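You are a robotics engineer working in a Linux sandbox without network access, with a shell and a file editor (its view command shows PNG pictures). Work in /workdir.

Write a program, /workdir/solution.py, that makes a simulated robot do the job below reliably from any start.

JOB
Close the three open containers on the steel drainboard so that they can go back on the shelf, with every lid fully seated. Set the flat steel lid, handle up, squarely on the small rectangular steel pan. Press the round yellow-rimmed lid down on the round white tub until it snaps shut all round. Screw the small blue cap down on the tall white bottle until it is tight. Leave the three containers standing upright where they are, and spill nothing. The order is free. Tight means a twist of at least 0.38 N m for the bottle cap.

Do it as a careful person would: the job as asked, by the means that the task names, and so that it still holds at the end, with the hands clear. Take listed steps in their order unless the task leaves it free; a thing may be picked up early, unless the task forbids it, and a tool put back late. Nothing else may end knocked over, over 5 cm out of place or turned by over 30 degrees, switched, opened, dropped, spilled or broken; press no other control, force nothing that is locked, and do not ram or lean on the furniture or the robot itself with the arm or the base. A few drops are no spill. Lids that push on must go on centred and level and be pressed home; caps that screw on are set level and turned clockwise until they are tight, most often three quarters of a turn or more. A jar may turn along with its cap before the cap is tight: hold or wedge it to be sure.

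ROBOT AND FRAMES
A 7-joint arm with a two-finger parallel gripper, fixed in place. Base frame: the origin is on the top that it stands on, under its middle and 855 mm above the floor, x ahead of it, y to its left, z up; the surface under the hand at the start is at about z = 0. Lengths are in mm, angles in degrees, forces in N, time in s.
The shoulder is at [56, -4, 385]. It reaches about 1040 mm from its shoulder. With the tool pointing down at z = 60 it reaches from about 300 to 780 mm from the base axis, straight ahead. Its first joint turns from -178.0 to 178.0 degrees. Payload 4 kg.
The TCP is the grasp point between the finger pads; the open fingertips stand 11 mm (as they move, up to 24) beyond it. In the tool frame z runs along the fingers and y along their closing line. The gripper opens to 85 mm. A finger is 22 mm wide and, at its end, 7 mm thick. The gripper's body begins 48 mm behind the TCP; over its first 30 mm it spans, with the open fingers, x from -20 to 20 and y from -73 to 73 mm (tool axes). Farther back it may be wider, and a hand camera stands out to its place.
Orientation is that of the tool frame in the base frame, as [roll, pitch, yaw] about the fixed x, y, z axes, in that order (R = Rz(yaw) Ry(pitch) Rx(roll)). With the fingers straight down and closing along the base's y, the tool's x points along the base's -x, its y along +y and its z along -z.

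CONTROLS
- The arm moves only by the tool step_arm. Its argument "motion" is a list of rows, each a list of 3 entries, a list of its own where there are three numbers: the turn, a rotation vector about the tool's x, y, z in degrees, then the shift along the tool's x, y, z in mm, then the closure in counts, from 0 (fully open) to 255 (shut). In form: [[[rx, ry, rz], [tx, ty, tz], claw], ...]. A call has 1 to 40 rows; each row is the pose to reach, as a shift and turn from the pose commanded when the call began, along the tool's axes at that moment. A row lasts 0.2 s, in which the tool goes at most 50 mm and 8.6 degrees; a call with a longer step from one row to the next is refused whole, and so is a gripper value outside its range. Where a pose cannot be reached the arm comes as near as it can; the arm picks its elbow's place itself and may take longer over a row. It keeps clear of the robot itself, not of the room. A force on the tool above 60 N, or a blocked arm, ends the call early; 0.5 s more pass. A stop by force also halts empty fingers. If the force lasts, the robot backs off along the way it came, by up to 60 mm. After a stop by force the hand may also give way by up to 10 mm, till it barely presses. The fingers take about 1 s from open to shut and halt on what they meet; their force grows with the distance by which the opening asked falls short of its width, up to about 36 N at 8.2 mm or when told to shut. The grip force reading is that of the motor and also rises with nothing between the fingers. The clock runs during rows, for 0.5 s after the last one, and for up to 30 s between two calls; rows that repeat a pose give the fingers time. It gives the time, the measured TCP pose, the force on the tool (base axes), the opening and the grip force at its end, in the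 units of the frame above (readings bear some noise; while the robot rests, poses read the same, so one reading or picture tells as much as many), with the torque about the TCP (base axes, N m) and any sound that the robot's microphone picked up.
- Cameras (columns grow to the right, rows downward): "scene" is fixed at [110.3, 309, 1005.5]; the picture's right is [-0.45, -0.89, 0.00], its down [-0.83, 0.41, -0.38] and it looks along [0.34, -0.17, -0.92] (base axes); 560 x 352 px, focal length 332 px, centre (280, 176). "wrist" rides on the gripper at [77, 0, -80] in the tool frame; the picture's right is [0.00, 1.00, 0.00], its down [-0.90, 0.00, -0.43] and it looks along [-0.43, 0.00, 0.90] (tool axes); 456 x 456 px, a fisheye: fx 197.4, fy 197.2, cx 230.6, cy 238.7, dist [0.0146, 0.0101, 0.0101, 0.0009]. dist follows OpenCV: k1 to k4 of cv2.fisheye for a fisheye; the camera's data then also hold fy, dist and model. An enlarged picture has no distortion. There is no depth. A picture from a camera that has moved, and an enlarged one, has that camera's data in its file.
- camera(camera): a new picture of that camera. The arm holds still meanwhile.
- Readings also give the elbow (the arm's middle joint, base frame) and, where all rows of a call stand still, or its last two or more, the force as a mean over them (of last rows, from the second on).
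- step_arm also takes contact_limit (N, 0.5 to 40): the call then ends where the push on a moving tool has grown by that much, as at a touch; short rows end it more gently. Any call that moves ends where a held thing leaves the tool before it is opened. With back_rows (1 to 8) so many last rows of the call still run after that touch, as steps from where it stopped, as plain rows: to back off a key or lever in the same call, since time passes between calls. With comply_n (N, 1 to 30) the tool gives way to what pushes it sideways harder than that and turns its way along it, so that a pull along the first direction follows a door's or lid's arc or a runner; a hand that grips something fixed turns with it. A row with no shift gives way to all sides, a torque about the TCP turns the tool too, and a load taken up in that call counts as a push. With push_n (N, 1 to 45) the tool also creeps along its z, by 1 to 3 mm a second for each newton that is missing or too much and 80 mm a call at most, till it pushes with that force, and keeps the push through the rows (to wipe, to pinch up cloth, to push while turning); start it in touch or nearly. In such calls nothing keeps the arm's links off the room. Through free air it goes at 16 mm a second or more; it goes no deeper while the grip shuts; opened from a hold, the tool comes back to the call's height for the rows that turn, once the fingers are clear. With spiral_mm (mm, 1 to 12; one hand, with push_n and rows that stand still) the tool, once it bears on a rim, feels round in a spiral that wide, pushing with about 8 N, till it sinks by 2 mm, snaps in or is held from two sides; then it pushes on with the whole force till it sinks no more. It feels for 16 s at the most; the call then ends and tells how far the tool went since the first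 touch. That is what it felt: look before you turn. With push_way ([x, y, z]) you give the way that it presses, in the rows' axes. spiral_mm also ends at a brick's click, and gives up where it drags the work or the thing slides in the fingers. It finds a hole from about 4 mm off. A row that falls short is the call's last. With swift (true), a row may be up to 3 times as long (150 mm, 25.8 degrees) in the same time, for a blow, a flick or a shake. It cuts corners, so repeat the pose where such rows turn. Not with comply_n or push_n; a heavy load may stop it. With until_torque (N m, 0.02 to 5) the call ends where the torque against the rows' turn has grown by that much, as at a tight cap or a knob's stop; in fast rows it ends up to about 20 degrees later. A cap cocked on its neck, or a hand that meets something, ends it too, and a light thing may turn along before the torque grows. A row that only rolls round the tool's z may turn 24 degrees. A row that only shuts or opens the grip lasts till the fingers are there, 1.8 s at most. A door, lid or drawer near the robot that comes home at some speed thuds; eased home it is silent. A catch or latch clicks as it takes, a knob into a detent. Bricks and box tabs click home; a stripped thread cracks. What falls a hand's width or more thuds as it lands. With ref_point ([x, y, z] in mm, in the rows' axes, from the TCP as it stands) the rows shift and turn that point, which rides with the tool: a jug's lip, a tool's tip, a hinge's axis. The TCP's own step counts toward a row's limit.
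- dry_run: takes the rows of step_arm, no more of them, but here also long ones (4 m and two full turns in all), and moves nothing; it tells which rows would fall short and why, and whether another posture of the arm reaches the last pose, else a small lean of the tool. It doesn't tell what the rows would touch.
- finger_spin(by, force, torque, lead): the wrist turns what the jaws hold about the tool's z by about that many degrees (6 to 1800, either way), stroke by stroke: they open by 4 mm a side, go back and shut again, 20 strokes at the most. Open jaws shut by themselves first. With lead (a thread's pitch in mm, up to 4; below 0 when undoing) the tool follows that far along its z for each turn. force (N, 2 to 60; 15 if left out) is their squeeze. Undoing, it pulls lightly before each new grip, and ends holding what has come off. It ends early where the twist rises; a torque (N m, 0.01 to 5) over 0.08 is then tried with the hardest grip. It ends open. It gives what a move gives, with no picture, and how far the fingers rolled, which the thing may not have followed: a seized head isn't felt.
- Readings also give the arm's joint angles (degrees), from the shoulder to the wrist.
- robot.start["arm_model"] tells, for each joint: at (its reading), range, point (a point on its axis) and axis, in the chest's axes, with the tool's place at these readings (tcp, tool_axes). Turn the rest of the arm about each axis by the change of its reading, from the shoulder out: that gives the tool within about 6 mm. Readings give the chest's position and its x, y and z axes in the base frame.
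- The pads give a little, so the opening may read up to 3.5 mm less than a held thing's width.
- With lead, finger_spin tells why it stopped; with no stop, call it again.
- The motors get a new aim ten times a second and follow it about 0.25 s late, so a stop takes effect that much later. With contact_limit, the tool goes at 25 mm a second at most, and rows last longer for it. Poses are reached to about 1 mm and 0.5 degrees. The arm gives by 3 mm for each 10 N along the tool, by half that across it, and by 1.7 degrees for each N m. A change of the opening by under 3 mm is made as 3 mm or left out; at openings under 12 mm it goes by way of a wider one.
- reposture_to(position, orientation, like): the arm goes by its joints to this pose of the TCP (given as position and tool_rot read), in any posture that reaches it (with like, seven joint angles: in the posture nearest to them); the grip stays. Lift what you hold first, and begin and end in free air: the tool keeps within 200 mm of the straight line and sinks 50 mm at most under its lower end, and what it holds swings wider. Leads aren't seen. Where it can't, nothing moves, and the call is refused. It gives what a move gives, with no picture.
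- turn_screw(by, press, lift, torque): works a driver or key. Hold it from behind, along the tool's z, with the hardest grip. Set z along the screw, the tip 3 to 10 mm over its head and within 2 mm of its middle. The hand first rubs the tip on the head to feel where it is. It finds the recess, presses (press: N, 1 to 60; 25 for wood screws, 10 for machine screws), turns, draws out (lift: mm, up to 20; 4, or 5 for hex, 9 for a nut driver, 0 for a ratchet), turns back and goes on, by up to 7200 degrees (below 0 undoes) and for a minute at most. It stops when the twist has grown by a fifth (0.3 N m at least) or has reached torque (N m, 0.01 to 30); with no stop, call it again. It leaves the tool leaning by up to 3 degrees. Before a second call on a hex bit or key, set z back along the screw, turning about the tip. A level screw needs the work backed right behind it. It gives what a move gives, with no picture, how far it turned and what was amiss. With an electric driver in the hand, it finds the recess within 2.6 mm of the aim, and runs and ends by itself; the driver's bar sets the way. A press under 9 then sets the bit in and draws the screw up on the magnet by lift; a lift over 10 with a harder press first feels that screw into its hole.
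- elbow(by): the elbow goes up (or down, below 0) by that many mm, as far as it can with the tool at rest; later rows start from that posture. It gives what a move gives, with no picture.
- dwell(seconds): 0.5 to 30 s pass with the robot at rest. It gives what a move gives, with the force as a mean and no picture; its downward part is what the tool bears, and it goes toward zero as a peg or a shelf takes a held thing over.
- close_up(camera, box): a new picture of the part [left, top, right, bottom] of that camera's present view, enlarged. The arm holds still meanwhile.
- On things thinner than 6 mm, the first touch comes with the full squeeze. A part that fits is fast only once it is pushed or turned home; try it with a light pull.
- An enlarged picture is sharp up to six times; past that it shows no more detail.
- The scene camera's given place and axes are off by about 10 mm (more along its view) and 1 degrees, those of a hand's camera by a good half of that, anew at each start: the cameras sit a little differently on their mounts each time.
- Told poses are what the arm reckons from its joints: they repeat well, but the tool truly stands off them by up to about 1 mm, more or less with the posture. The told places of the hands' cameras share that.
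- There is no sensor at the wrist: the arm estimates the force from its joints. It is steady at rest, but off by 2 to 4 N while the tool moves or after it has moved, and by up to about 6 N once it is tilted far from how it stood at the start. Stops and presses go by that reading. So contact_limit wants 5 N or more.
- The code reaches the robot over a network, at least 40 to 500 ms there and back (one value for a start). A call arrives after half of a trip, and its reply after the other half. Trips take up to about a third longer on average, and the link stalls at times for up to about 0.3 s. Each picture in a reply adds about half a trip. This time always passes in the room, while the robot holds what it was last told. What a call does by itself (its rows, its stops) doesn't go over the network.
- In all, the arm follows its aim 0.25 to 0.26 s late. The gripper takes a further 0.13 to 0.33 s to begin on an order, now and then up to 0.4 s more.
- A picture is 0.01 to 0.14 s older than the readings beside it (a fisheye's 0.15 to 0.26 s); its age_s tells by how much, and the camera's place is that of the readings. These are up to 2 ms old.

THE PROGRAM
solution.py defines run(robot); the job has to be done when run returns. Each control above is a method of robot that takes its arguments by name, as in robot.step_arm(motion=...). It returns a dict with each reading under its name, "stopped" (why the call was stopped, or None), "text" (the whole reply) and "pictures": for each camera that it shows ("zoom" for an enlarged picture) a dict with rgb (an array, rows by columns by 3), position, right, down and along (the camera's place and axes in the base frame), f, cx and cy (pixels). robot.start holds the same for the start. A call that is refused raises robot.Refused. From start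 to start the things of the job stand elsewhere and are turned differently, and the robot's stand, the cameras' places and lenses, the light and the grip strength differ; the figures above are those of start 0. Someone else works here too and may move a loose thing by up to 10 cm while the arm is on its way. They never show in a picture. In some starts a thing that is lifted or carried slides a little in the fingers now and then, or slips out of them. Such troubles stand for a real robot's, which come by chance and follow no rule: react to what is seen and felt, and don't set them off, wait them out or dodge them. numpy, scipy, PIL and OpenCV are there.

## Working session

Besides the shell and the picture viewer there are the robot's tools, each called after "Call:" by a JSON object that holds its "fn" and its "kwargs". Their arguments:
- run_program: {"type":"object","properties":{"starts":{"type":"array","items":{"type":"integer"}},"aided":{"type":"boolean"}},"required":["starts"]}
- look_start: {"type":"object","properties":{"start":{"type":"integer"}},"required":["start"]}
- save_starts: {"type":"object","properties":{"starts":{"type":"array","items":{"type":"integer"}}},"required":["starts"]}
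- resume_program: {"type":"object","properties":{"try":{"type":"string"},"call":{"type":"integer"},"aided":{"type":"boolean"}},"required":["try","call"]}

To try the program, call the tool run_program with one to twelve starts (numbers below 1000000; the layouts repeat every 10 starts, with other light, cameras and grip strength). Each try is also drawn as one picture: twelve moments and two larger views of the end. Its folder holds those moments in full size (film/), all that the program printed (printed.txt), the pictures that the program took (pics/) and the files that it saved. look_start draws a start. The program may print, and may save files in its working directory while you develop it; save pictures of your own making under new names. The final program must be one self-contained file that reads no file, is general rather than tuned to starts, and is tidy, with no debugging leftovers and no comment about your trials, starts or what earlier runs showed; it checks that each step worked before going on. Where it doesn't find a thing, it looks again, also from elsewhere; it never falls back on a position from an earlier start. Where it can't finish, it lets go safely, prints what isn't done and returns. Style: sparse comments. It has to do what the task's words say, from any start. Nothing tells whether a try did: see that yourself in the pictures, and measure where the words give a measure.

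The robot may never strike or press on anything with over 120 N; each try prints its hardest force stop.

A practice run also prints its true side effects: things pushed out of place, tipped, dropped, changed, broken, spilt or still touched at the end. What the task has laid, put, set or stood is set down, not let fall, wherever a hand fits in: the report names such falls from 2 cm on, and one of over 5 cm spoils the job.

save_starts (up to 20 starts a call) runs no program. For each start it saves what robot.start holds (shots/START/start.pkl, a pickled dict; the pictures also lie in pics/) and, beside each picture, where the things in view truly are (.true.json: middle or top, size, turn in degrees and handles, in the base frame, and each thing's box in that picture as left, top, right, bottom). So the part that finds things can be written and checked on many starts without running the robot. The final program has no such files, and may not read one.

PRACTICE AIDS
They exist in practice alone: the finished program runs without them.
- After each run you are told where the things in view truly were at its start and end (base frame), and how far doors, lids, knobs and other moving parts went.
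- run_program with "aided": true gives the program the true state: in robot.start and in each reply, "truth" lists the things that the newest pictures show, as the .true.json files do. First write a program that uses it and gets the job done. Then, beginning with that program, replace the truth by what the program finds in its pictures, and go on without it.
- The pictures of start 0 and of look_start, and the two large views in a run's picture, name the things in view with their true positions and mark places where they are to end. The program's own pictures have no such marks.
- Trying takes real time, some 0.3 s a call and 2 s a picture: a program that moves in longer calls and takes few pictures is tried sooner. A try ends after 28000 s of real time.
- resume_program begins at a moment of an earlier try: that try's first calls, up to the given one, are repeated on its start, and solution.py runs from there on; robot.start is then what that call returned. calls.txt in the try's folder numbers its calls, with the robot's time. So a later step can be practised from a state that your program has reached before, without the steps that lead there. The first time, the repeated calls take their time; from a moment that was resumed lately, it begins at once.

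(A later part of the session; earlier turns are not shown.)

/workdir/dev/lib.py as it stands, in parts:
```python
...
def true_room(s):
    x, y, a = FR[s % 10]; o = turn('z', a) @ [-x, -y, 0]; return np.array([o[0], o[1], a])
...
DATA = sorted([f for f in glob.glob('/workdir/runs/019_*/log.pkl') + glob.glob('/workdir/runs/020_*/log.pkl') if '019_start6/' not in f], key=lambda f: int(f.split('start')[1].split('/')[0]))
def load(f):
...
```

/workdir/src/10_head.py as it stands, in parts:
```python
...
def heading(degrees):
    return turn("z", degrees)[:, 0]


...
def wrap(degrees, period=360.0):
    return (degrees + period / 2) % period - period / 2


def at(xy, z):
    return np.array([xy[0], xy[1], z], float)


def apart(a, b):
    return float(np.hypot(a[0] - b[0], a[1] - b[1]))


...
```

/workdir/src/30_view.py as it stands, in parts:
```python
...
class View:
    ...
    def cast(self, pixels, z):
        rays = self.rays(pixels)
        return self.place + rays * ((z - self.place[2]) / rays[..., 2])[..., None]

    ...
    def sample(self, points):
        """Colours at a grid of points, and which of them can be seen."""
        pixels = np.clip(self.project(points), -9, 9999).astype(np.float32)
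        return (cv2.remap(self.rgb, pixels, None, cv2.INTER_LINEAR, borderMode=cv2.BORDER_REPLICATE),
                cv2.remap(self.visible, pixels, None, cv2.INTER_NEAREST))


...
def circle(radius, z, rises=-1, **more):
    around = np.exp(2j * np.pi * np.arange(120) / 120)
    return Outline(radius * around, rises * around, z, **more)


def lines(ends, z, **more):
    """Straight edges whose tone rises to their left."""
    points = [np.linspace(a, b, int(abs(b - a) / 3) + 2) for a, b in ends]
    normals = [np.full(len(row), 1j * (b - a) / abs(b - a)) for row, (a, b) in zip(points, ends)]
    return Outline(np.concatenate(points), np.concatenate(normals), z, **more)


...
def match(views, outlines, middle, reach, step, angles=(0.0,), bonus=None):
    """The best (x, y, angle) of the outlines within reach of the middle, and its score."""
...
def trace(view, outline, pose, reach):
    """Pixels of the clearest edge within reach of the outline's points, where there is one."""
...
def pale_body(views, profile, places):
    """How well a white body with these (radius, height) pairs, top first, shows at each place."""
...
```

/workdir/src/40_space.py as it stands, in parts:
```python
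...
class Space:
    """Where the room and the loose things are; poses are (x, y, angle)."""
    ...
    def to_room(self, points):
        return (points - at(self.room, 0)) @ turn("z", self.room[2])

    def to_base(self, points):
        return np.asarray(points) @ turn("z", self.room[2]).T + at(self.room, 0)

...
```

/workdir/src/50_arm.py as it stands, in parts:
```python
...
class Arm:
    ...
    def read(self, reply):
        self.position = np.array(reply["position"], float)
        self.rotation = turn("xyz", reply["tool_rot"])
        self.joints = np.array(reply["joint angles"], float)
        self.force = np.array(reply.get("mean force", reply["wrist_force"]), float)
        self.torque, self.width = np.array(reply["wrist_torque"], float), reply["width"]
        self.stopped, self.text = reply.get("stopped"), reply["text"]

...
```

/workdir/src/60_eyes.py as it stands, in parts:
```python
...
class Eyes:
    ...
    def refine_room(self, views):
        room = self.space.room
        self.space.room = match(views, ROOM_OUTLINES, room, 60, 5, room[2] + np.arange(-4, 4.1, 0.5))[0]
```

```bash
cd /workdir && cat dev/base.py && for f in e3 e4 e5 e6 e7 e8 e9 e10; do echo "#### $f"; cat dev/$f.py; done; ls runs
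```

```text
import numpy as np, cv2, pickle, time
from scipy.spatial.transform import Rotation as Rot

def rot_of(r): return Rot.from_euler('xyz', r['tool_rot'], degrees=True).as_matrix()
def Rz(a): return Rot.from_euler('z', a, degrees=True).as_matrix()
def Ry(a): return Rot.from_euler('y', a, degrees=True).as_matrix()
def Rx(a): return Rot.from_euler('x', a, degrees=True).as_matrix()
DOWN = np.diag([-1., 1., -1.])
def down(yaw=0., lean=0.):
    # yaw: heading of -tool x; lean>0 tips the fingers toward the heading
    return Rz(yaw) @ Ry(-lean) @ DOWN

class Arm:
    def __init__(s, robot):
        s.r = robot; s.last = robot.start
        s.p = np.array(s.last['position'], float); s.R = rot_of(s.last); s.claw = 0
    def sync(s):
        s.p = np.array(s.last['position'], float); s.R = rot_of(s.last)
    def rows(s, poses, **kw):
        m = []
        for p, R, c in poses:
            m.append([list(map(float, Rot.from_matrix(s.R.T @ R).as_rotvec(degrees=True))), list(map(float, s.R.T @ (p - s.p))), int(c)])
        s.last = s.r.step_arm(motion=m, **kw)
        s.p, s.R, s.claw = np.array(poses[-1][0], float), poses[-1][1], poses[-1][2]
        if s.last['stopped'] or 'push_n' in kw:
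            s.sync()
        return s.last
    def go(s, p=None, R=None, claw=None, step=40., turn=8., hold=0, **kw):
        p = s.p if p is None else np.array(p, float); R = s.R if R is None else R
        claw = s.claw if claw is None else claw
        rv = Rot.from_matrix(s.R.T @ R).as_rotvec()
        n = max(1, int(np.ceil(max(np.linalg.norm(p - s.p) / step, np.degrees(np.linalg.norm(rv)) / turn))))
        poses = [(s.p + (p - s.p) * k / n, s.R @ Rot.from_rotvec(rv * k / n).as_matrix(), claw) for k in range(1, n + 1)]
        poses += [poses[-1]] * hold
        for i in range(0, len(poses), 40):
            r = s.rows(poses[i:i + 40], **kw)
            if r['stopped']: break
        return r
    def say(s, tag=''):
        l = s.last
        print(tag, 't', l['time'], 'p', l['position'], l['tool_rot'], 'F', l['wrist_force'], 'T', l['wrist_torque'], 'w', l['width'], 'g', l['grasp_force'], 'J', l['joint angles'], extra(l))

def project(pic, P):
    P = np.asarray(P, float) - pic['position']
    x, y, z = P @ pic['right'], P @ pic['down'], P @ pic['along']
    if pic.get('model') == 'fisheye':
        r = np.hypot(x, y) + 1e-9; t = np.arctan2(r, z); k = pic['dist']
        d = t * (1 + k[0]*t**2 + k[1]*t**4 + k[2]*t**6 + k[3]*t**8) / r
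        return np.stack([pic['cx'] + pic['f'] * x * d, pic['cy'] + pic['fy'] * y * d], -1)
    return np.stack([pic['cx'] + pic['f'] * x / z, pic['cy'] + pic['f'] * y / z], -1)

def zoom(a, P, rad):
    pic = a.last['pictures']['wrist'] if 'wrist' in a.last.get('pictures', {}) else a.r.camera(camera='wrist')['pictures']['wrist']
    u = project(pic, P); h = rad / np.linalg.norm(np.array(P) - pic['position']) * 197
    return a.r.close_up(camera='wrist', box=[int(v) for v in np.clip([u[0]-h, u[1]-h, u[0]+h, u[1]+h], 0, 456)])

def horiz(az, side, pitch=0):
    z = Rz(az) @ Ry(pitch) @ [1, 0, 0]; y = Rz(az) @ Ry(pitch) @ [0, 0, side]; return np.c_[np.cross(y, z), y, z]
def repo(a, K, p, R, q0):
    q, e = K.ik(np.array(p, float), R, q0, pull=0.3)
    a.last = a.r.reposture_to(position=list(map(float, p)), orientation=list(map(float, Rot.from_matrix(R).as_euler('xyz', degrees=True))), like=list(map(float, q)))
    a.sync(); a.say('repo')
def counts(w): return int(np.clip(round(255 * (1 - w / 85.)), 0, 255))
def truth(a, cam='wrist'):
    r = a.r.camera(camera=cam)
    return {t['name']: t for t in r['truth']}
def tell(a, names, cam='wrist'):
    T = truth(a, cam)
    print('   TRUTH', [(n, T[n]['centre'], T[n].get('yaw'), T[n].get('tilt')) for n in names if n in T]); return T
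def extra(r):
    return [l for l in r['text'].split('\n') if l.split(':')[0] not in ('time','position','tool_rot','wrist_force','wrist_torque','width','grasp_force','joint angles','elbow','chest position','chest axes',"joints allow a turn about the tool's z of")]
#### e3
def horiz(az, side, pitch=0):
    z = Rz(az) @ Ry(pitch) @ [1, 0, 0]; y = Rz(az) @ Ry(pitch) @ [0, 0, side]; return np.c_[np.cross(y, z), y, z]
def repo(a, K, p, R, q0):
    q, e = K.ik(np.array(p, float), R, q0, pull=0.3)
    a.last = a.r.reposture_to(position=list(map(float, p)), orientation=list(map(float, Rot.from_matrix(R).as_euler('xyz', degrees=True))), like=list(map(float, q)))
    a.sync(); print(np.round(q, 1), e); a.say('repo')
def run(robot):
    a = Arm(robot); K = Kin(robot.start)
    repo(a, K, [380, -150, 400], down(-90), [-20, 20, 0, 90, 0, 70, -90])
    robot.camera(camera='wrist'); robot.camera(camera='scene')
    repo(a, K, [400, 100, 400], horiz(60, -1, 20), [-40, 40, 0, 100, 90, -70, -90])
    robot.camera(camera='wrist'); robot.camera(camera='scene')
    a.go([400, 0, 300], hold=2); a.say()
    robot.camera(camera='wrist')
    a.go([450, -100, 400], horiz(40, -1, 20), hold=2); a.say()
    robot.camera(camera='wrist')
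    a.go([400, -200, 200], horiz(50, -1, 10), hold=2); a.say()
    robot.camera(camera='wrist')
    a.go([400, -250, 80], horiz(60, -1, 0), hold=2); a.say()
    robot.camera(camera='wrist')
    a.go([380, -230, 5], horiz(60, -1, 0), hold=2, step=10); a.say()
    robot.camera(camera='wrist'); robot.camera(camera='scene')
#### e4
def run(robot):
    a = Arm(robot); K = Kin(robot.start)
    T = {t['name']: t for t in robot.start['truth']}
    C = np.array(T['bottle cap']['centre']); B = np.array(T['pot detergent bottle']['centre'])
    N = ['bottle cap', 'pot detergent bottle']
    a.go([330, 150, 300])
    az = np.degrees(np.arctan2(C[1], C[0] - 60))
    repo(a, K, [C[0], C[1], 250], down(az - 90), [az, 20, 0, 100, 0, 60, 90])
    a.go([C[0], C[1], 80], claw=counts(65)); a.say()
    a.go([C[0], C[1], 25], step=10, hold=1); a.say()
    a.go(claw=255, hold=2); a.say('grip')
    a.go([C[0], C[1], 300]); a.say('lift')
    tell(a, N); zoom(a, a.p + [0, 0, -10], 45)
    az = np.degrees(np.arctan2(B[1], B[0] - 60))
    a.go([B[0], B[1], 290], down(az - 35), hold=2); a.say('over')
    tell(a, N); zoom(a, a.p + [0, 0, -25], 45)
    a.go([B[0], B[1], 270], hold=2); a.say('near')
    a.go([B[0], B[1], 235], step=2, contact_limit=6); a.say('touch')
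    tell(a, N); zoom(a, a.p + [0, 0, -25], 45)
    a.go(hold=6, push_n=15); a.say('push')
    for k in range(9):
        a.go(R=a.R @ Rz(30), turn=8, push_n=20, until_torque=0.5); a.say(f'turn {k}')
        if k % 2 == 0 or a.last['stopped']: tell(a, N)
        if a.last['stopped']: break
    zoom(a, a.p + [0, 0, -25], 45)
#### e5
def run(robot):
    a = Arm(robot); a.claw = 255
    N = ['bottle cap', 'pot detergent bottle']
    def rep(tag):
        l = a.last; T = truth(a); rel = (T[N[0]]['yaw'] - T[N[1]]['yaw']) % 360
        tz = [robot.dwell(seconds=0.5)['wrist_torque'][2] for _ in range(3)]
        print(tag, l['position'], l['tool_rot'][2], 'F', l['wrist_force'], 'Tz', l['wrist_torque'][2], tz, 'rel', rel, 'bot', T[N[1]]['yaw'], 'cap', T[N[0]]['yaw'], T[N[0]]['centre'], extra(l))
    a.go(hold=8, push_n=42); rep('push')
    for k in range(14):
        a.go(R=a.R @ Rz(4), turn=2, push_n=42); rep(f'turn {k}')
    a.go(a.p + [0, 0, 1], claw=counts(70), hold=4); rep('open')
    a.go(a.p + [0, 0, 40]); rep('up')
#### e6
def run(robot):
    a = Arm(robot); K = Kin(robot.start)
    T = {t['name']: t for t in robot.start['truth']}
    N = ['lid', 'soda crystals tub']
    L = np.array(T['lid']['centre'])
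    a.go([380, 20, 300])
    repo(a, K, [L[0], L[1], 250], down(-85), [0, 20, 0, 100, 0, 60, 90])
    L = np.array(tell(a, N)['lid']['centre'])
    for k in range(2):
        a.go([L[0], L[1] + 8, 45], down(-90), claw=counts(30), hold=2)
        a.go([L[0], L[1] + 8, 25], step=2, contact_limit=5)
        a.go(hold=4, push_n=18)
        a.go(a.p + [370 - L[0], -123 - L[1], 0], step=12, push_n=18)
        a.go(a.p + [0, 0, 20], step=5)
        a.go(a.p + [0, 0, 40], hold=2); a.sync()
        L = np.array(tell(a, N)['lid']['centre'])
    a.go([370, -150, 250])
    R = horiz(60, -1); z = R[:, 2]
    repo(a, K, [370, -200, 250], R, [-70, 60, 0, 100, 120, -90, -100])
    G = L - z * (59 - 14 + 24.4); G[2] = 5.5
    a.go(G - z * 45 + [0, 0, 80], claw=counts(40)); a.go(G - z * 45, step=15, hold=2)
    a.go(G, step=6, hold=2, contact_limit=8); a.say('at'); tell(a, N)
    a.go(claw=255, hold=2); a.say('grip'); tell(a, N)
    a.go(G + [0, 0, 30], step=6); tell(a, N)
    a.go(G + [0, 0, 160], step=25, hold=2); a.say('up'); T = tell(a, N); zoom(a, a.p + z * 60, 90)
    robot.camera(camera='scene')
    off = a.R.T @ (np.array(T['lid']['centre']) - a.last['position']); print('off', off)
    U = np.array(T[N[1]]['centre']); R = horiz(80, -1)
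    P = U - R @ off; P[2] = 160
    a.go(P, R, step=25, hold=2); a.say('over'); T = tell(a, N); zoom(a, a.p + R[:, 2] * 60, 90)
    robot.camera(camera='scene')
#### e7
def run(robot):
    a = Arm(robot); K = Kin(robot.start)
    T = {t['name']: t for t in robot.start['truth']}
    N = ['lid']
    L = np.array(T['lid']['centre'])
    a.go([380, 20, 300])
    repo(a, K, [L[0], L[1], 250], down(-85), [0, 20, 0, 100, 0, 60, 90])
    sgn = -1
    for w, push, step in [(30, 8, 12), (30, 8, 4), (30, 15, 12), (30, 15, 4), (0, 8, 6), (30, 4, 6), (60, 12, 6), (30, 0, 6)]:
        L = np.array(truth(a)['lid']['centre'])
        a.go([L[0], L[1], 45], down(-90), claw=counts(w), hold=2)
        a.go([L[0], L[1], 20], step=2, contact_limit=5)
        kw = dict(push_n=push) if push else {}
        if push: a.go(hold=4, **kw)
        else: a.go(a.p - [0, 0, 5])
        p0 = np.array(a.last['position']); out = []
        for k in range(2):
            a.go(a.p + [0, sgn * 40, 0], step=step, **kw)
            out.append((np.round(np.array(a.last['position']) - p0, 1).tolist(), (np.array(truth(a)['lid']['centre']) - L)[:2].tolist(), a.last['wrist_force']))
        print(w, push, step, out)
        a.go(a.p + [0, 0, 15], step=5); a.go(a.p + [0, 0, 30], hold=2); a.sync(); sgn = -sgn
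#### e8
def run(robot):
    a = Arm(robot); a.claw = 255
    N = ['lid', 'soda crystals tub']
    U = np.array([386., 177, 0])
    R = horiz(AZ, -1, PITCH); h = Rz(AZ)[:, 0]; s = Rz(AZ)[:, 1]
    P = U - h * (69.5 * np.cos(np.radians(PITCH)) - FAR) + s * LAT
    a.go(P + [0, 0, 145], R, step=10, hold=2)
    a.go(P + [0, 0, 127.5], step=2, hold=2, contact_limit=6); a.say('low'); tell(a, N)
    a.go(claw=counts(16), hold=3); 
    a.go(a.p - h * 35, step=2, hold=2); tell(a, N); zoom(a, a.p + R[:, 2] * 80, 75)
    a.go(a.p - h * 20 + [0, 0, 30], step=10); a.go(a.p + [0, 0, 100], hold=1)
    K = Kin(pickle.loads(START))
    repo(a, K, U + [0, 0, 250], down(-65), [25, 20, 0, 100, 0, 60, 90])
    a.go(U + [0, 0, 150], claw=counts(20), hold=1); a.go(U + [0, 0, 120], step=0.8, contact_limit=5); a.say('touch'); tell(a, N)
    for f in (8, 15, 30):
        a.go(hold=5, push_n=f); print(f, a.last['position'], extra(a.last)); tell(a, N)
    a.go(a.p + [0, 0, 35], step=10, hold=2); a.sync(); tell(a, N)
    if RIM:
      for k in range(4):
        Q = U + Rz(90 * k)[:, 0] * 42
        a.go(Q + [0, 0, 143], hold=1); a.go(hold=12, push_n=25); print(k, a.last['position'], extra(a.last)); tell(a, N)
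        a.go(a.p + [0, 0, 30], step=10, hold=2); a.sync()
#### e9
def run(robot):
    a = Arm(robot); K = Kin(robot.start)
    T = {t['name']: t for t in robot.start['truth']}
    N = ['steel pan lid', 'sixth size steel pan']
    L = np.array(T[N[0]]['centre']); L[2] = 0; ly = T[N[0]]['yaw']
    a.go([340, 250, 300])
    repo(a, K, [L[0], L[1], 250], down(-81), [55, 20, 0, 100, 0, 60, 45])
    a.go(L + [0, 0, 120], down(ly + 180), claw=255)
    L = np.array(tell(a, N)[N[0]]['centre']); L[2] = 0
    a.go(L + [0, 45, 45], hold=1); a.go(L + [0, 45, 20], step=1.5, contact_limit=5); a.say('plate')
    a.go(L + [0, 45, 80]); a.go(L + [0, 0, 80], hold=1);  a.go(L + [0, 0, 40], step=2, contact_limit=5); a.say('handle')
    a.go(L + [0, 0, 80], claw=counts(40), hold=2); zoom(a, L + [0, 0, 20], 60)
    a.go(L + [0, 0, 37], step=8, hold=1); a.go(claw=255, hold=2); a.say('grip'); tell(a, N)
    a.go(L + [0, 0, 170], step=25, hold=3); a.say('up'); T = tell(a, N); zoom(a, a.p + [0, 0, -30], 130)
    T = truth(a, 'scene'); P = np.array(T[N[1]]['centre']); P[2] = 0; py = T[N[1]]['yaw']
    a.go(P + [0, 0, 170], down(py), hold=3); a.say('over'); tell(a, N); zoom(a, a.p + [0, 0, -50], 130)
    for dx, dy, da in [(0, 0, 0), (4, 0, 0), (0, 4, 0), (8, 0, 0), (0, 8, 0), (12, 0, 0), (0, 0, 5), (0, 0, 10)]:
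        Q = P + Rz(py) @ [dx, dy, 0]
        a.go(Q + [0, 0, 112], down(py + da), hold=2); f0 = a.last['wrist_force'][2]
        a.go(Q + [0, 0, 85], step=1.5, contact_limit=6); print(dx, dy, da, a.last['position'], f0, a.last['wrist_force'], extra(a.last)[0][:30]); tell(a, N)
        a.go(a.p + [0, 0, 18], step=5)
    a.go(P + [0, 0, 112], down(py), hold=2); a.go(P + [0, 0, 85], step=1.5, contact_limit=6)
    a.go(claw=counts(40), hold=3); a.go(P + [0, 0, 200], hold=2); tell(a, N); zoom(a, P + [0, 0, 65], 130)
#### e10
def best(K, p, R):
    rng = np.random.default_rng(0); out = []
    for k in range(25):
        q0 = [rng.uniform(-90,30), 30, rng.uniform(-60,60), 90, rng.uniform(-170,170), rng.uniform(-100,100), rng.uniform(-170,170)]
        q,e = K.ik(np.array(p, float),R,q0,pull=0.3)
        if e<2e-3: out.append((np.minimum(q-K.range[:,0],K.range[:,1]-q).min(),q))
    return max(out, key=lambda o: o[0])[1]
def run(robot):
    a = Arm(robot); K = Kin(robot.start)
    a.go([330, 50, 400], claw=255)
    R = horiz(50, -1, 0); z = R[:, 2]
    repo(a, K, [330, 100, 650], R, best(K, [330, 100, 650], R))
    for h in (715, 730, 745, 760, 780):
        a.go([380, 100, h], R, hold=1); a.go([460, 100, h], step=5, contact_limit=6)
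        print('front', h, np.round(np.array(a.last['position']) + 24 * z, 1), bool(a.last['stopped']), a.last['joint angles'])
        a.go([380, 100, h])
    a.go([380, 100, 640]); R = horiz(50, -1, -30); z = R[:, 2]
    for x in (445, 480, 560):
        a.go([x, 150, 660], R, hold=1); a.go([x, 150, 790], step=5, contact_limit=6)
        print('under', x, np.round(np.array(a.last['position']) + 24 * z, 1), bool(a.last['stopped']), a.last['joint angles'])
        a.go([x, 150, 660])
    R = horiz(20, -1, 35); z = R[:, 2]
    a.go([560, 0, 550], horiz(35, -1, 0)); 
    for h in (400, 215, 170, 130, 70):
        a.go([640, -60, h], R, hold=1); a.go([760, -60, h], step=5, contact_limit=6)
        print('wall', h, np.round(np.array(a.last['position']) + 24 * z, 1), bool(a.last['stopped']), a.last['joint angles'])
        a.go([640, -60, h])
    a.go([600, -50, 330]); a.go([450, 0, 330])
    repo(a, K, [400, 0, 300], down(-90), [0, 20, 0, 100, 0, 60, 90])
    for P in ([520, -290], [570, -330], [400, -148], [400, -160]):
        a.go(P + [300], hold=1); 
        if P[0] == 400: a.go(P + [50])
        a.go(P + [150 if P[0] > 400 else -10], step=5, contact_limit=6)
        print('down', np.round(np.array(a.last['position']) - [0, 0, 24], 1), bool(a.last['stopped']))
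        a.go(P + [300])
002_start0
003_start0
004_start0
005_start0
006_start0
007_start0
008_start0
009_start0
010_start0
011_start0
012_start0
013_start0
014_start0
015_start0
016_start0
018_start0
018_start7
019_start0
019_start1
019_start11
019_start19
019_start2
019_start3
019_start4
019_start5
019_start6
019_start7
019_start8
019_start9
020_start10
020_start12
020_start13
020_start14
020_start15
020_start16
020_start17
020_start18
020_start21
020_start28
020_start29
020_start36
```

View /workdir/start0/pics/000_scene.png

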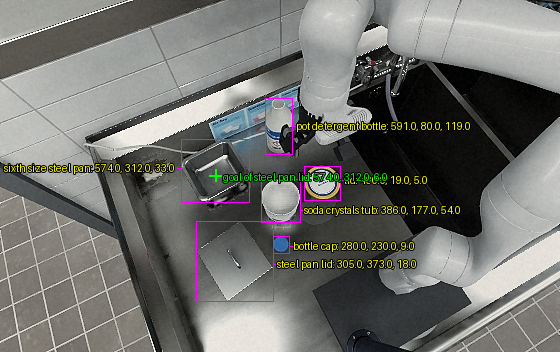

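```bash
cd /workdir && cat > dev/l1.py <<'E'
exec(open('dev/lib.py').read())
for f in DATA:
    s, L, view, eyes = load(f)
    sp = Space(); sp.room = true_room(s)
    tr = L['survey5 wrist']['truth']; tr2 = L['cap zoom']['truth']
    print(s, ' '.join(f"{k}({sp.to_room(at(p,0))[0]:.0f},{sp.to_room(at(p,0))[1]:.0f}" + (f",{wrap(p[2]-sp.room[2],180):.0f})" if k in('pan','plate') else ')') for k, p in tr.items() if p is not None), '| moved', [(k, round(apart(tr2[k], L['start scene']['truth'][k]))) for k in tr2 if L['start scene']['truth'][k] is not None and apart(tr2[k], L['start scene']['truth'][k]) > 3])
E
python dev/l1.py; cat runs/015_start0/printed.txt | cut -c1-260 | head -30; cat runs/006_start0/printed.txt | cut -c1-300 | head -30
```

```text
0 cap(-368,376) lid(-248,165) bottle(-57,226) tub(-262,323) pan(-74,458,-85) plate(-343,519,9) | moved []
1 cap(-368,376) lid(-248,88) bottle(-302,277) tub(-51,333) pan(-128,543,23) plate(-464,511,84) | moved []
2 cap(-368,376) lid(-248,175) bottle(-67,214) tub(-203,327) pan(-84,558,-66) plate(-404,601,79) | moved []
3 cap(-368,376) lid(-211,126) bottle(-90,84) tub(-220,275) pan(-113,571,-4) plate(-451,581,54) | moved []
4 cap(-368,376) lid(-248,155) bottle(-98,189) tub(-230,318) pan(-198,583,63) plate(-468,509,3) | moved []
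5 cap(-368,376) lid(-248,168) bottle(-79,187) tub(-97,417) pan(-215,592,-10) plate(-443,518,6) | moved []
7 cap(-368,376) lid(-205,126) bottle(-55,184) tub(-79,348) pan(-99,523,-83) plate(-401,529,-82) | moved []
8 cap(-368,376) lid(-203,126) bottle(-75,152) tub(-148,342) pan(-87,530,-5) plate(-486,587,55) | moved []
9 cap(-368,376) lid(-248,163) bottle(-116,126) tub(-191,331) pan(-182,570,65) plate(-434,576,-66) | moved []
10 cap(-368,376) lid(-248,165) bottle(-57,226) tub(-262,323) pan(-74,458,-85) plate(-343,519,9) | moved []
11 cap(-368,376) lid(-248,88) bottle(-302,277) tub(-51,333) pan(-128,543,23) plate(-464,511,84) | moved []
12 cap(-368,376) lid(-248,175) bottle(-67,214) tub(-203,327) pan(-84,558,-66) plate(-404,601,79) | moved []
13 cap(-368,376) lid(-211,126) bottle(-90,84) tub(-220,275) pan(-113,571,-4) plate(-451,581,54) | moved []
14 cap(-368,376) lid(-248,155) bottle(-98,189) tub(-230,318) pan(-198,583,63) plate(-468,509,3) | moved []
15 cap(-368,376) lid(-248,168) bottle(-79,187) tub(-97,417) pan(-215,592,-10) plate(-443,518,6) | moved []
16 cap(-368,376) lid(-248,196) bottle(-104,316) tub(-254,365) pan(-105,578,-29) plate(-527,495,54) | moved []
17 cap(-368,376) lid(-205,126) bottle(-55,184) tub(-79,348) pan(-99,523,-83) plate(-401,529,-82) | moved []
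18 cap(-368,376) lid(-203,126) bottle(-75,152) tub(-148,342) pan(-87,530,-5) plate(-486,587,55) | moved []
19 cap(-368,376) lid(-248,163) bottle(-116,126) tub(-125,325) pan(-182,570,65) plate(-434,576,-66) | moved [('tub', 67)]
21 cap(-368,376) lid(-248,88) bottle(-302,277) tub(-51,333) pan(-128,543,23) plate(-464,511,84) | moved []
28 cap(-368,376) lid(-203,126) bottle(-75,152) tub(-148,342) pan(-87,530,-5) plate(-486,587,55) | moved []
29 cap(-368,376) lid(-248,163) bottle(-116,126) tub(-191,331) pan(-182,570,65) plate(-434,576,-66) | moved []
36 cap(-368,376) lid(-248,196) bottle(-104,316) tub(-254,365) pan(-105,578,-29) plate(-527,495,54) | moved []
Traceback (most recent call last):
  File "solution.py", line 110, in run
    repo(a, K, [340, 0, 700], R, [-70, 20, 0, 130, 90, -70, -90])
    ~~~~^^^^^^^^^^^^^^^^^^^^^^^^^^^^^^^^^^^^^^^^^^^^^^^^^^^^^^^^^
  File "solution.py", line 61, in repo
    a.last = a.r.reposture_to(position=list(map(float, p)), orientation=list(map(float, Rot.from_matrix(R).as_euler('xyz', degrees=True))), like=list(map(float, q)))
             ~~~~~~~~~~~~~~~~^^^^^^^^^^^^^^^^^^^^^^^^^^^^^^^^^^^^^^^^^^^^^^^^^^^^^^^^^^^^^^^^^^^^^^^^^^^^^^^^^^^^^^^^^^^^^^^^^^^^^^^^^^^^^^^^^^^^^^^^^^^^^^^^^^^^^^^^
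Refused: it found no way there; nothing moved
push [591.7, 78.3, 247.4] -86.5 F [-8.8, 1.4, 42.7] Tz -0.05 [-0.06, -0.02, -0.05] rel 217.0 bot -173.0 cap 44.0 [592.0, 78.0, 233.0] ['mean force: [-8.18, 1.42, 39.29]']
turn 0 [592.9, 78.7, 247.0] -90.7 F [-6.8, 1.1, 42.2] Tz 0.21 [0.14, 0.15, 0.15] rel 212.0 bot -173.0 cap 39.0 [593.0, 79.0, 233.0] []
turn 1 [592.5, 78.8, 246.6] -94.4 F [-8.3, 1.8, 41.3] Tz 0.19 [0.13, 0.09, 0.11] rel 209.0 bot -174.0 cap 35.0 [593.0, 79.0, 232.0] []
turn 2 [593.2, 79.9, 246.5] -98.3 F [-7.2, 2.9, 42.3] Tz 0.31 [0.26, 0.26, 0.25] rel 208.0 bot -177.0 cap 31.0 [593.0, 80.0, 232.0] []
turn 3 [593.4, 80.8, 246.0] -102.3 F [-6.8, 3.5, 42.4] Tz 0.26 [0.24, 0.24, 0.22] rel 206.0 bot -179.0 cap 27.0 [594.0, 81.0, 232.0] []
turn 4 [593.8, 80.9, 245.6] -105.9 F [-7.2, 4.4, 42.1] Tz 0.34 [0.24, 0.22, 0.18] rel 202.0 bot -179.0 cap 23.0 [594.0, 81.0, 232.0] []
turn 5 [594.9, 81.2, 245.3] -109.7 F [-3.9, 4.7, 39.9] Tz 0.31 [0.26, 0.21, 0.18] rel 202.0 bot 178.0 cap 20.0 [595.0, 82.0, 232.0] []
turn 6 [595.6, 80.7, 244.9] -113.8 F [-2.0, 4.7, 40.8] Tz 0.44 [0.37, 0.33, 0.3] rel 199.0 bot 177.0 cap 16.0 [596.0, 81.0, 232.0] []
turn 7 [596.3, 80.4, 244.6] -117.7 F [-0.1, 3.7, 40.7] Tz 0.42 [0.46, 0.38, 0.36] rel 197.0 bot 175.0 cap 12.0 [597.0, 81.0, 232.0] []
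turn 8 [597.0, 79.4, 244.2] -121.5 F [0.8, 4.0, 42.4] Tz 0.47 [0.4, 0.37, 0.38] rel 196.0 bot 172.0 cap 8.0 [598.0, 80.0, 232.0] []
turn 9 [597.0, 78.8, 243.8] -125.6 F [0.1, 3.3, 41.3] Tz 0.58 [0.46, 0.38, 0.35] rel 194.0 bot 170.0 cap 4.0 [598.0, 79.0, 232.0] []
turn 10 [597.2, 78.3, 243.4] -129.5 F [3.1, 0.7, 41.1] Tz 0.5 [0.38, 0.29, 0.21] rel 195.0 bot 166.0 cap 1.0 [598.0, 79.0, 232.0] []
turn 11 [596.8, 77.9, 243.1] -133.6 F [0.5, 0.0, 39.7] Tz 0.46 [0.37, 0.33, 0.29] rel 193.0 bot 164.0 cap -3.0 [597.0, 78.0, 232.0] []
turn 12 [596.9, 78.1, 242.9] -137.6 F [0.2, 3.2, 42.4] Tz 0.47 [0.36, 0.29, 0.26] rel 194.0 bot 160.0 cap -6.0 [598.0, 78.0, 232.0] []
turn 13 [597.1, 78.2, 242.6] -141.5 F [0.0, 1.3, 43.0] Tz 0.43 [0.29, 0.23, 0.18] rel 193.0 bot 157.0 cap -10.0 [598.0, 78.0, 232.0] []
open [590.4, 78.3, 218.1] -142.7 F [0.7, 1.1, 2.9] Tz -0.03 [-0.03, -0.04, -0.04] rel 193.0 bot 157.0 cap -10.0 [598.0, 78.0, 232.0] ['mean force: [1.07, 0.96, 3.48]']
up [591.2, 78.5, 258.5] -142.6 F [-0.5, 0.7, 1.0] Tz -0.29 [-0.26, -0.27, -0.26] rel 193.0 bot 157.0 cap -10.0 [598.0, 78.0, 232.0] []
```

```bash
cd /workdir && ls runs/006_start0 && cat > dev/n1.py <<'E'
exec(open('dev/lib.py').read())
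# calibrated room accuracy near the pinch place
for f in DATA:
    s, L, view, eyes = load(f)
    V = [view(f'survey{k} wrist') for k in range(6)]
    tr = true_room(s); sp = eyes.space; sp.room = tr + [15, -12, 1.5]
    eyes.refine_room(V); r1 = sp.room.copy()
    t = Space(); t.room = tr; P = t.to_base((-290, 0, 0))
    e1 = sp.to_room(P)[:2] - (-290, 0)
    edge = [lines([(-420, -160)], 0)]
    out = []
    for tag in ('cal0 wrist', 'cal1 wrist', 'cal4 wrist', 'survey2 wrist', 'survey3 wrist'):
        v = view(tag); px = trace(v, edge[0], sp.room, 15); pts = t.to_room(v.cast(px, 0))
        out.append((len(px), np.median(pts[:, 1]).round(1) if len(px) else None))
    print(s, e1, round(r1[2] - tr[2], 1), [(a, float(b) if b is not None else b) for a, b in out])
E
python dev/n1.py
```

```text
calls.txt
film
film.png
pics
printed.txt
solution.py
0 [-5.  2.] 0.0 [(70, -2.4), (80, -0.6), (67, -1.2), (78, 0.0), (2, -12.7)]
1 [-0.02 -0.47] 0.5 [(17, -13.3), (66, -1.4), (9, -6.6), (80, 1.2), (9, -12.5)]
2 [ 0.04 -5.53] -0.5 [(81, -2.4), (80, -1.6), (86, -1.5), (88, 0.8), (14, 1.1)]
3 [-0.01 -0.53] -0.5 [(56, -11.6), (88, -0.9), (33, -1.7), (87, 1.8), (32, 2.9)]
4 [-5.  2.] 0.0 [(88, -2.1), (88, -1.4), (53, -1.4), (78, 0.1), (25, -4.2)]
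5 [-5.  2.] 0.0 [(84, -0.4), (0, None), (79, -0.8), (75, -0.6), (51, 3.0)]
7 [-5.05  4.43] -0.5 [(38, -3.0), (82, -5.3), (48, -13.3), (80, 0.1), (26, 1.9)]
8 [-4.95  4.95] 0.0 [(45, -15.7), (88, -1.8), (45, -14.5), (83, -1.6), (13, -15.8)]
9 [-4.95 -2.12] 0.0 [(70, -3.0), (88, -1.5), (53, -1.9), (88, 0.3), (9, 0.5)]
10 [-9.97  4.62] 0.5 [(73, -4.3), (61, -0.2), (86, -1.4), (86, -0.8), (22, 3.3)]
11 [-5.01 -0.43] 0.5 [(28, -12.6), (69, -1.1), (26, -12.5), (82, -0.5), (8, 0.1)]
12 [ 0.01 -3.06] -1.0 [(80, -1.3), (52, -1.3), (79, -2.2), (84, -0.2), (26, -0.5)]
13 [ 0.01 -3.06] -1.0 [(44, -9.7), (88, 0.1), (34, 0.1), (88, 0.8), (31, 2.3)]
14 [ 0.1  -8.06] -1.0 [(50, -0.6), (88, 0.0), (49, -0.4), (88, 1.4), (71, 2.9)]
15 [-4.97  4.57] 0.5 [(76, -2.4), (0, None), (81, -1.7), (86, -0.5), (10, 0.9)]
16 [-5.01 -0.43] 0.5 [(88, -1.7), (42, -1.7), (88, -3.3), (87, -0.1), (1, 1.9)]
17 [-5.01 -0.43] 0.5 [(39, -3.0), (88, -1.1), (34, -2.3), (76, 0.1), (10, -8.8)]
18 [-11.79  12.85] 1.5 [(77, -25.0), (64, -1.5), (75, -24.4), (85, -1.0), (33, -10.8)]
19 [-1.41  1.41] 0.0 [(67, -1.4), (64, -0.2), (84, -1.3), (87, 0.4), (30, 3.0)]
21 [-10.01  -0.38] 0.5 [(53, 1.4), (73, -1.3), (31, -5.4), (87, -0.2), (37, 3.2)]
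28 [-4.95  4.95] 0.0 [(47, -18.7), (84, -1.5), (62, -14.9), (85, -0.4), (30, 1.0)]
29 [-4.94  3.03] 1.0 [(88, -0.9), (44, -0.3), (47, -2.5), (87, -0.7), (14, 2.7)]
36 [ 0.01 -3.06] -1.0 [(88, -1.2), (0, None), (88, -2.0), (88, 1.0), (19, 1.7)]
```

```bash
cd /workdir && cat > dev/n2.py <<'E'
exec(open('dev/lib.py').read())
O = dict(
 tub=([circle(55, 107)], [(55, 105), (54, 90), (53, 70), (51, 40), (49, 15)]),
 bottle=([circle(17, 238), circle(40, 170)], [(17, 222), (29, 195), (40, 170), (40, 140), (40, 110), (40, 80), (40, 50), (40, 20)]))
rng = np.random.default_rng(0)
R = {n: [] for n in O}
for f in DATA:
    s, L, view, eyes = load(f)
    for tag in ('cal0', 'cal1', 'cal4', 'pan', 'plate', 'cap', 'tub', 'bottle'):
        v = view(tag + ' wrist'); T = L[tag + ' wrist']['truth']
        for n, (o, prof) in O.items():
            if n == tag: continue
            tr = T[n]; d = apart(tr, v.place)
            if d > 330: continue
            def sc(p):
                pts = np.array([[at(p, z) for r, z in prof]]); vis = v.sample(pts)[1].mean()
                return match([v], o, p, 8, 4, (0,), lambda q: pale_body([v], prof, q))[1], vis
            a, vis = sc(tr)
            w = [sc(tr + [*(heading(rng.uniform(0, 360))[:2] * rng.uniform(40, 100)), 0]) for _ in range(4)]
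            R[n].append((s, d, vis, a, *[x[0] for x in w], v.place[2]))
for n in R:
    A = np.array(R[n]); print(n, len(A), 'visible', (A[:, 2] > .7).mean())
    B = A[A[:, 2] > .7]
    print(' true', np.percentile(B[:, 3], [0, 2, 5, 10, 25, 50])); print(' wrong', np.percentile(B[:, 4:8], [50, 75, 90, 95, 99]))
    print(B[np.argsort(B[:, 3])[:8]])
E
python dev/n2.py
```

```text
tub 144 visible 0.7777777777777778
 true [0.58 0.62 0.69 0.79 1.01 1.17]
 wrong [0.47 0.76 0.94 1.05 1.35]
[[  4.   184.78   1.     0.58   0.55   0.97   0.77   0.6  371.53]
 [ 10.   232.74   1.     0.6    0.58   0.21   0.48   0.82 324.75]
 [ 36.   158.98   1.     0.62   0.44   0.33   0.37   1.25 378.11]
 [ 16.   158.53   1.     0.64   0.45   0.62   0.11   1.55 369.21]
 [ 12.   170.36   1.     0.65   1.48   0.46   0.76   0.33 368.78]
 [ 14.   185.23   1.     0.66   0.54   0.76   1.3    0.74 362.69]
 [ 19.   254.97   0.8    0.72   0.66   0.94   1.06   0.77 271.73]
 [  1.   314.68   1.     0.74   0.43   0.     0.01   0.1  200.9 ]]
bottle 108 visible 0.6759259259259259
 true [0.24 0.33 0.52 0.78 1.12 1.44]
 wrong [0.39 0.63 0.86 0.97 1.13]
[[ 16.   266.22   0.75   0.24   0.42   0.22   0.22  -0.14 325.45]
 [ 11.   195.77   0.75   0.29   0.91   0.88   0.81   0.93 399.17]
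 [ 11.   284.24   0.75   0.39   0.    -0.18  -0.19   0.   259.2 ]
 [  1.   192.69   1.     0.49   0.69  -0.02   0.39   0.46 402.9 ]
 [ 29.   138.15   0.75   0.53  -0.1    0.07   0.66   0.63 263.3 ]
 [  5.   225.05   1.     0.54   0.31   0.11  -0.06   0.   302.08]
 [ 19.   207.99   0.88   0.63   0.08   0.61   0.68   0.12 310.28]
 [ 36.   191.67   0.88   0.77   0.41   0.81   0.09   0.46 279.24]]
```

```bash
cd /workdir && cat > dev/n2.py <<'E'
exec(open('dev/lib.py').read())
O = dict(
 tub=([circle(55, 107)], [(55, 105), (54, 90), (53, 70), (51, 40), (49, 15)]),
 bottle=([circle(17, 238), circle(40, 170)], [(17, 222), (29, 195), (40, 170), (40, 140), (40, 110), (40, 80), (40, 50), (40, 20)]))
CORE = dict(lid=59, cap=22, tub=50, pan=80, plate=80, bottle=40)
rng = np.random.default_rng(0)
R = {n: [] for n in O}
for f in DATA:
    s, L, view, eyes = load(f); sp = Space(); sp.room = true_room(s)
    for tag in ('cal0', 'cal1', 'cal4', 'pan', 'plate', 'cap', 'tub', 'bottle'):
        v = view(tag + ' wrist'); T = L[tag + ' wrist']['truth']
        for n, (o, prof) in O.items():
            if n == tag: continue
            tr = T[n]; d = apart(tr, v.place)
            if d > 300: continue
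            def bonus(p):
                r = sp.to_room(np.dstack([p.real, p.imag, 0 * p.real]))
                off = (r[..., 0] > 20) | (r[..., 1] < 20) | (r[..., 1] > 700) | (r[..., 0] < -680)
                for m in CORE:
                    if m != n: off |= np.abs(p - complex(*T[m][:2])) < .9 * (CORE[m] + CORE[n])
                return pale_body([v], prof, p) - 2 * off
            def test(p):
                a = match([v], o, p, 16, 4, (0,), bonus)[1]; q, b = match([v], o, p, 108, 4, (0,), bonus)
                return b - a, apart(q, tr)
            g = tr + [*(heading(rng.uniform(0, 360))[:2] * rng.uniform(40, 100)), 0]
            R[n].append((s, d, *test(tr), *test(g), v.place[2]))
for n in R:
    A = np.array(R[n]); print(n, len(A))
    for m in (0.05, .15, .25, .35): print(' margin', m, 'false', (A[:, 2] > m).mean().round(2), 'detect', (A[:, 4] > m).mean().round(2), 'near', (A[A[:, 1] < 220, 2] > m).mean().round(2), (A[A[:, 1] < 220, 4] > m).mean().round(2))
    print(' right place', (A[:, 5] < 25).mean())
E
python dev/n2.py; python - <<'E'
import os; os.chdir('/workdir')
exec(open('dev/lib.py').read())
ims=[]
for f in DATA:
    s, L, view, eyes = load(f)
    if s in (18, 1):
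        for tag in ('cal0 wrist','survey2 wrist'):
            v=view(tag); t=Space(); t.room=true_room(s); im=np.ascontiguousarray(v.rgb.astype(np.uint8))
            for p in trace(v, lines([(-420,-160)],0), t.room, 20): cv2.circle(im, tuple(np.int32(p)),0,(255,0,0),1)
            ims.append(im)
Image.fromarray(np.vstack([np.hstack(ims[:2]),np.hstack(ims[2:])])).save('pics/edge.png')
E
```

```text
tub 126
 margin 0.05 false 0.59 detect 0.94 near 0.56 0.95
 margin 0.15 false 0.46 detect 0.93 near 0.4 0.93
 margin 0.25 false 0.39 detect 0.89 near 0.3 0.88
 margin 0.35 false 0.31 detect 0.83 near 0.21 0.84
 right place 0.38095238095238093
bottle 104
 margin 0.05 false 0.29 detect 0.97 near 0.23 1.0
 margin 0.15 false 0.21 detect 0.95 near 0.15 0.98
 margin 0.25 false 0.16 detect 0.89 near 0.13 0.92
 margin 0.35 false 0.1 detect 0.81 near 0.06 0.83
 right place 0.7211538461538461
```

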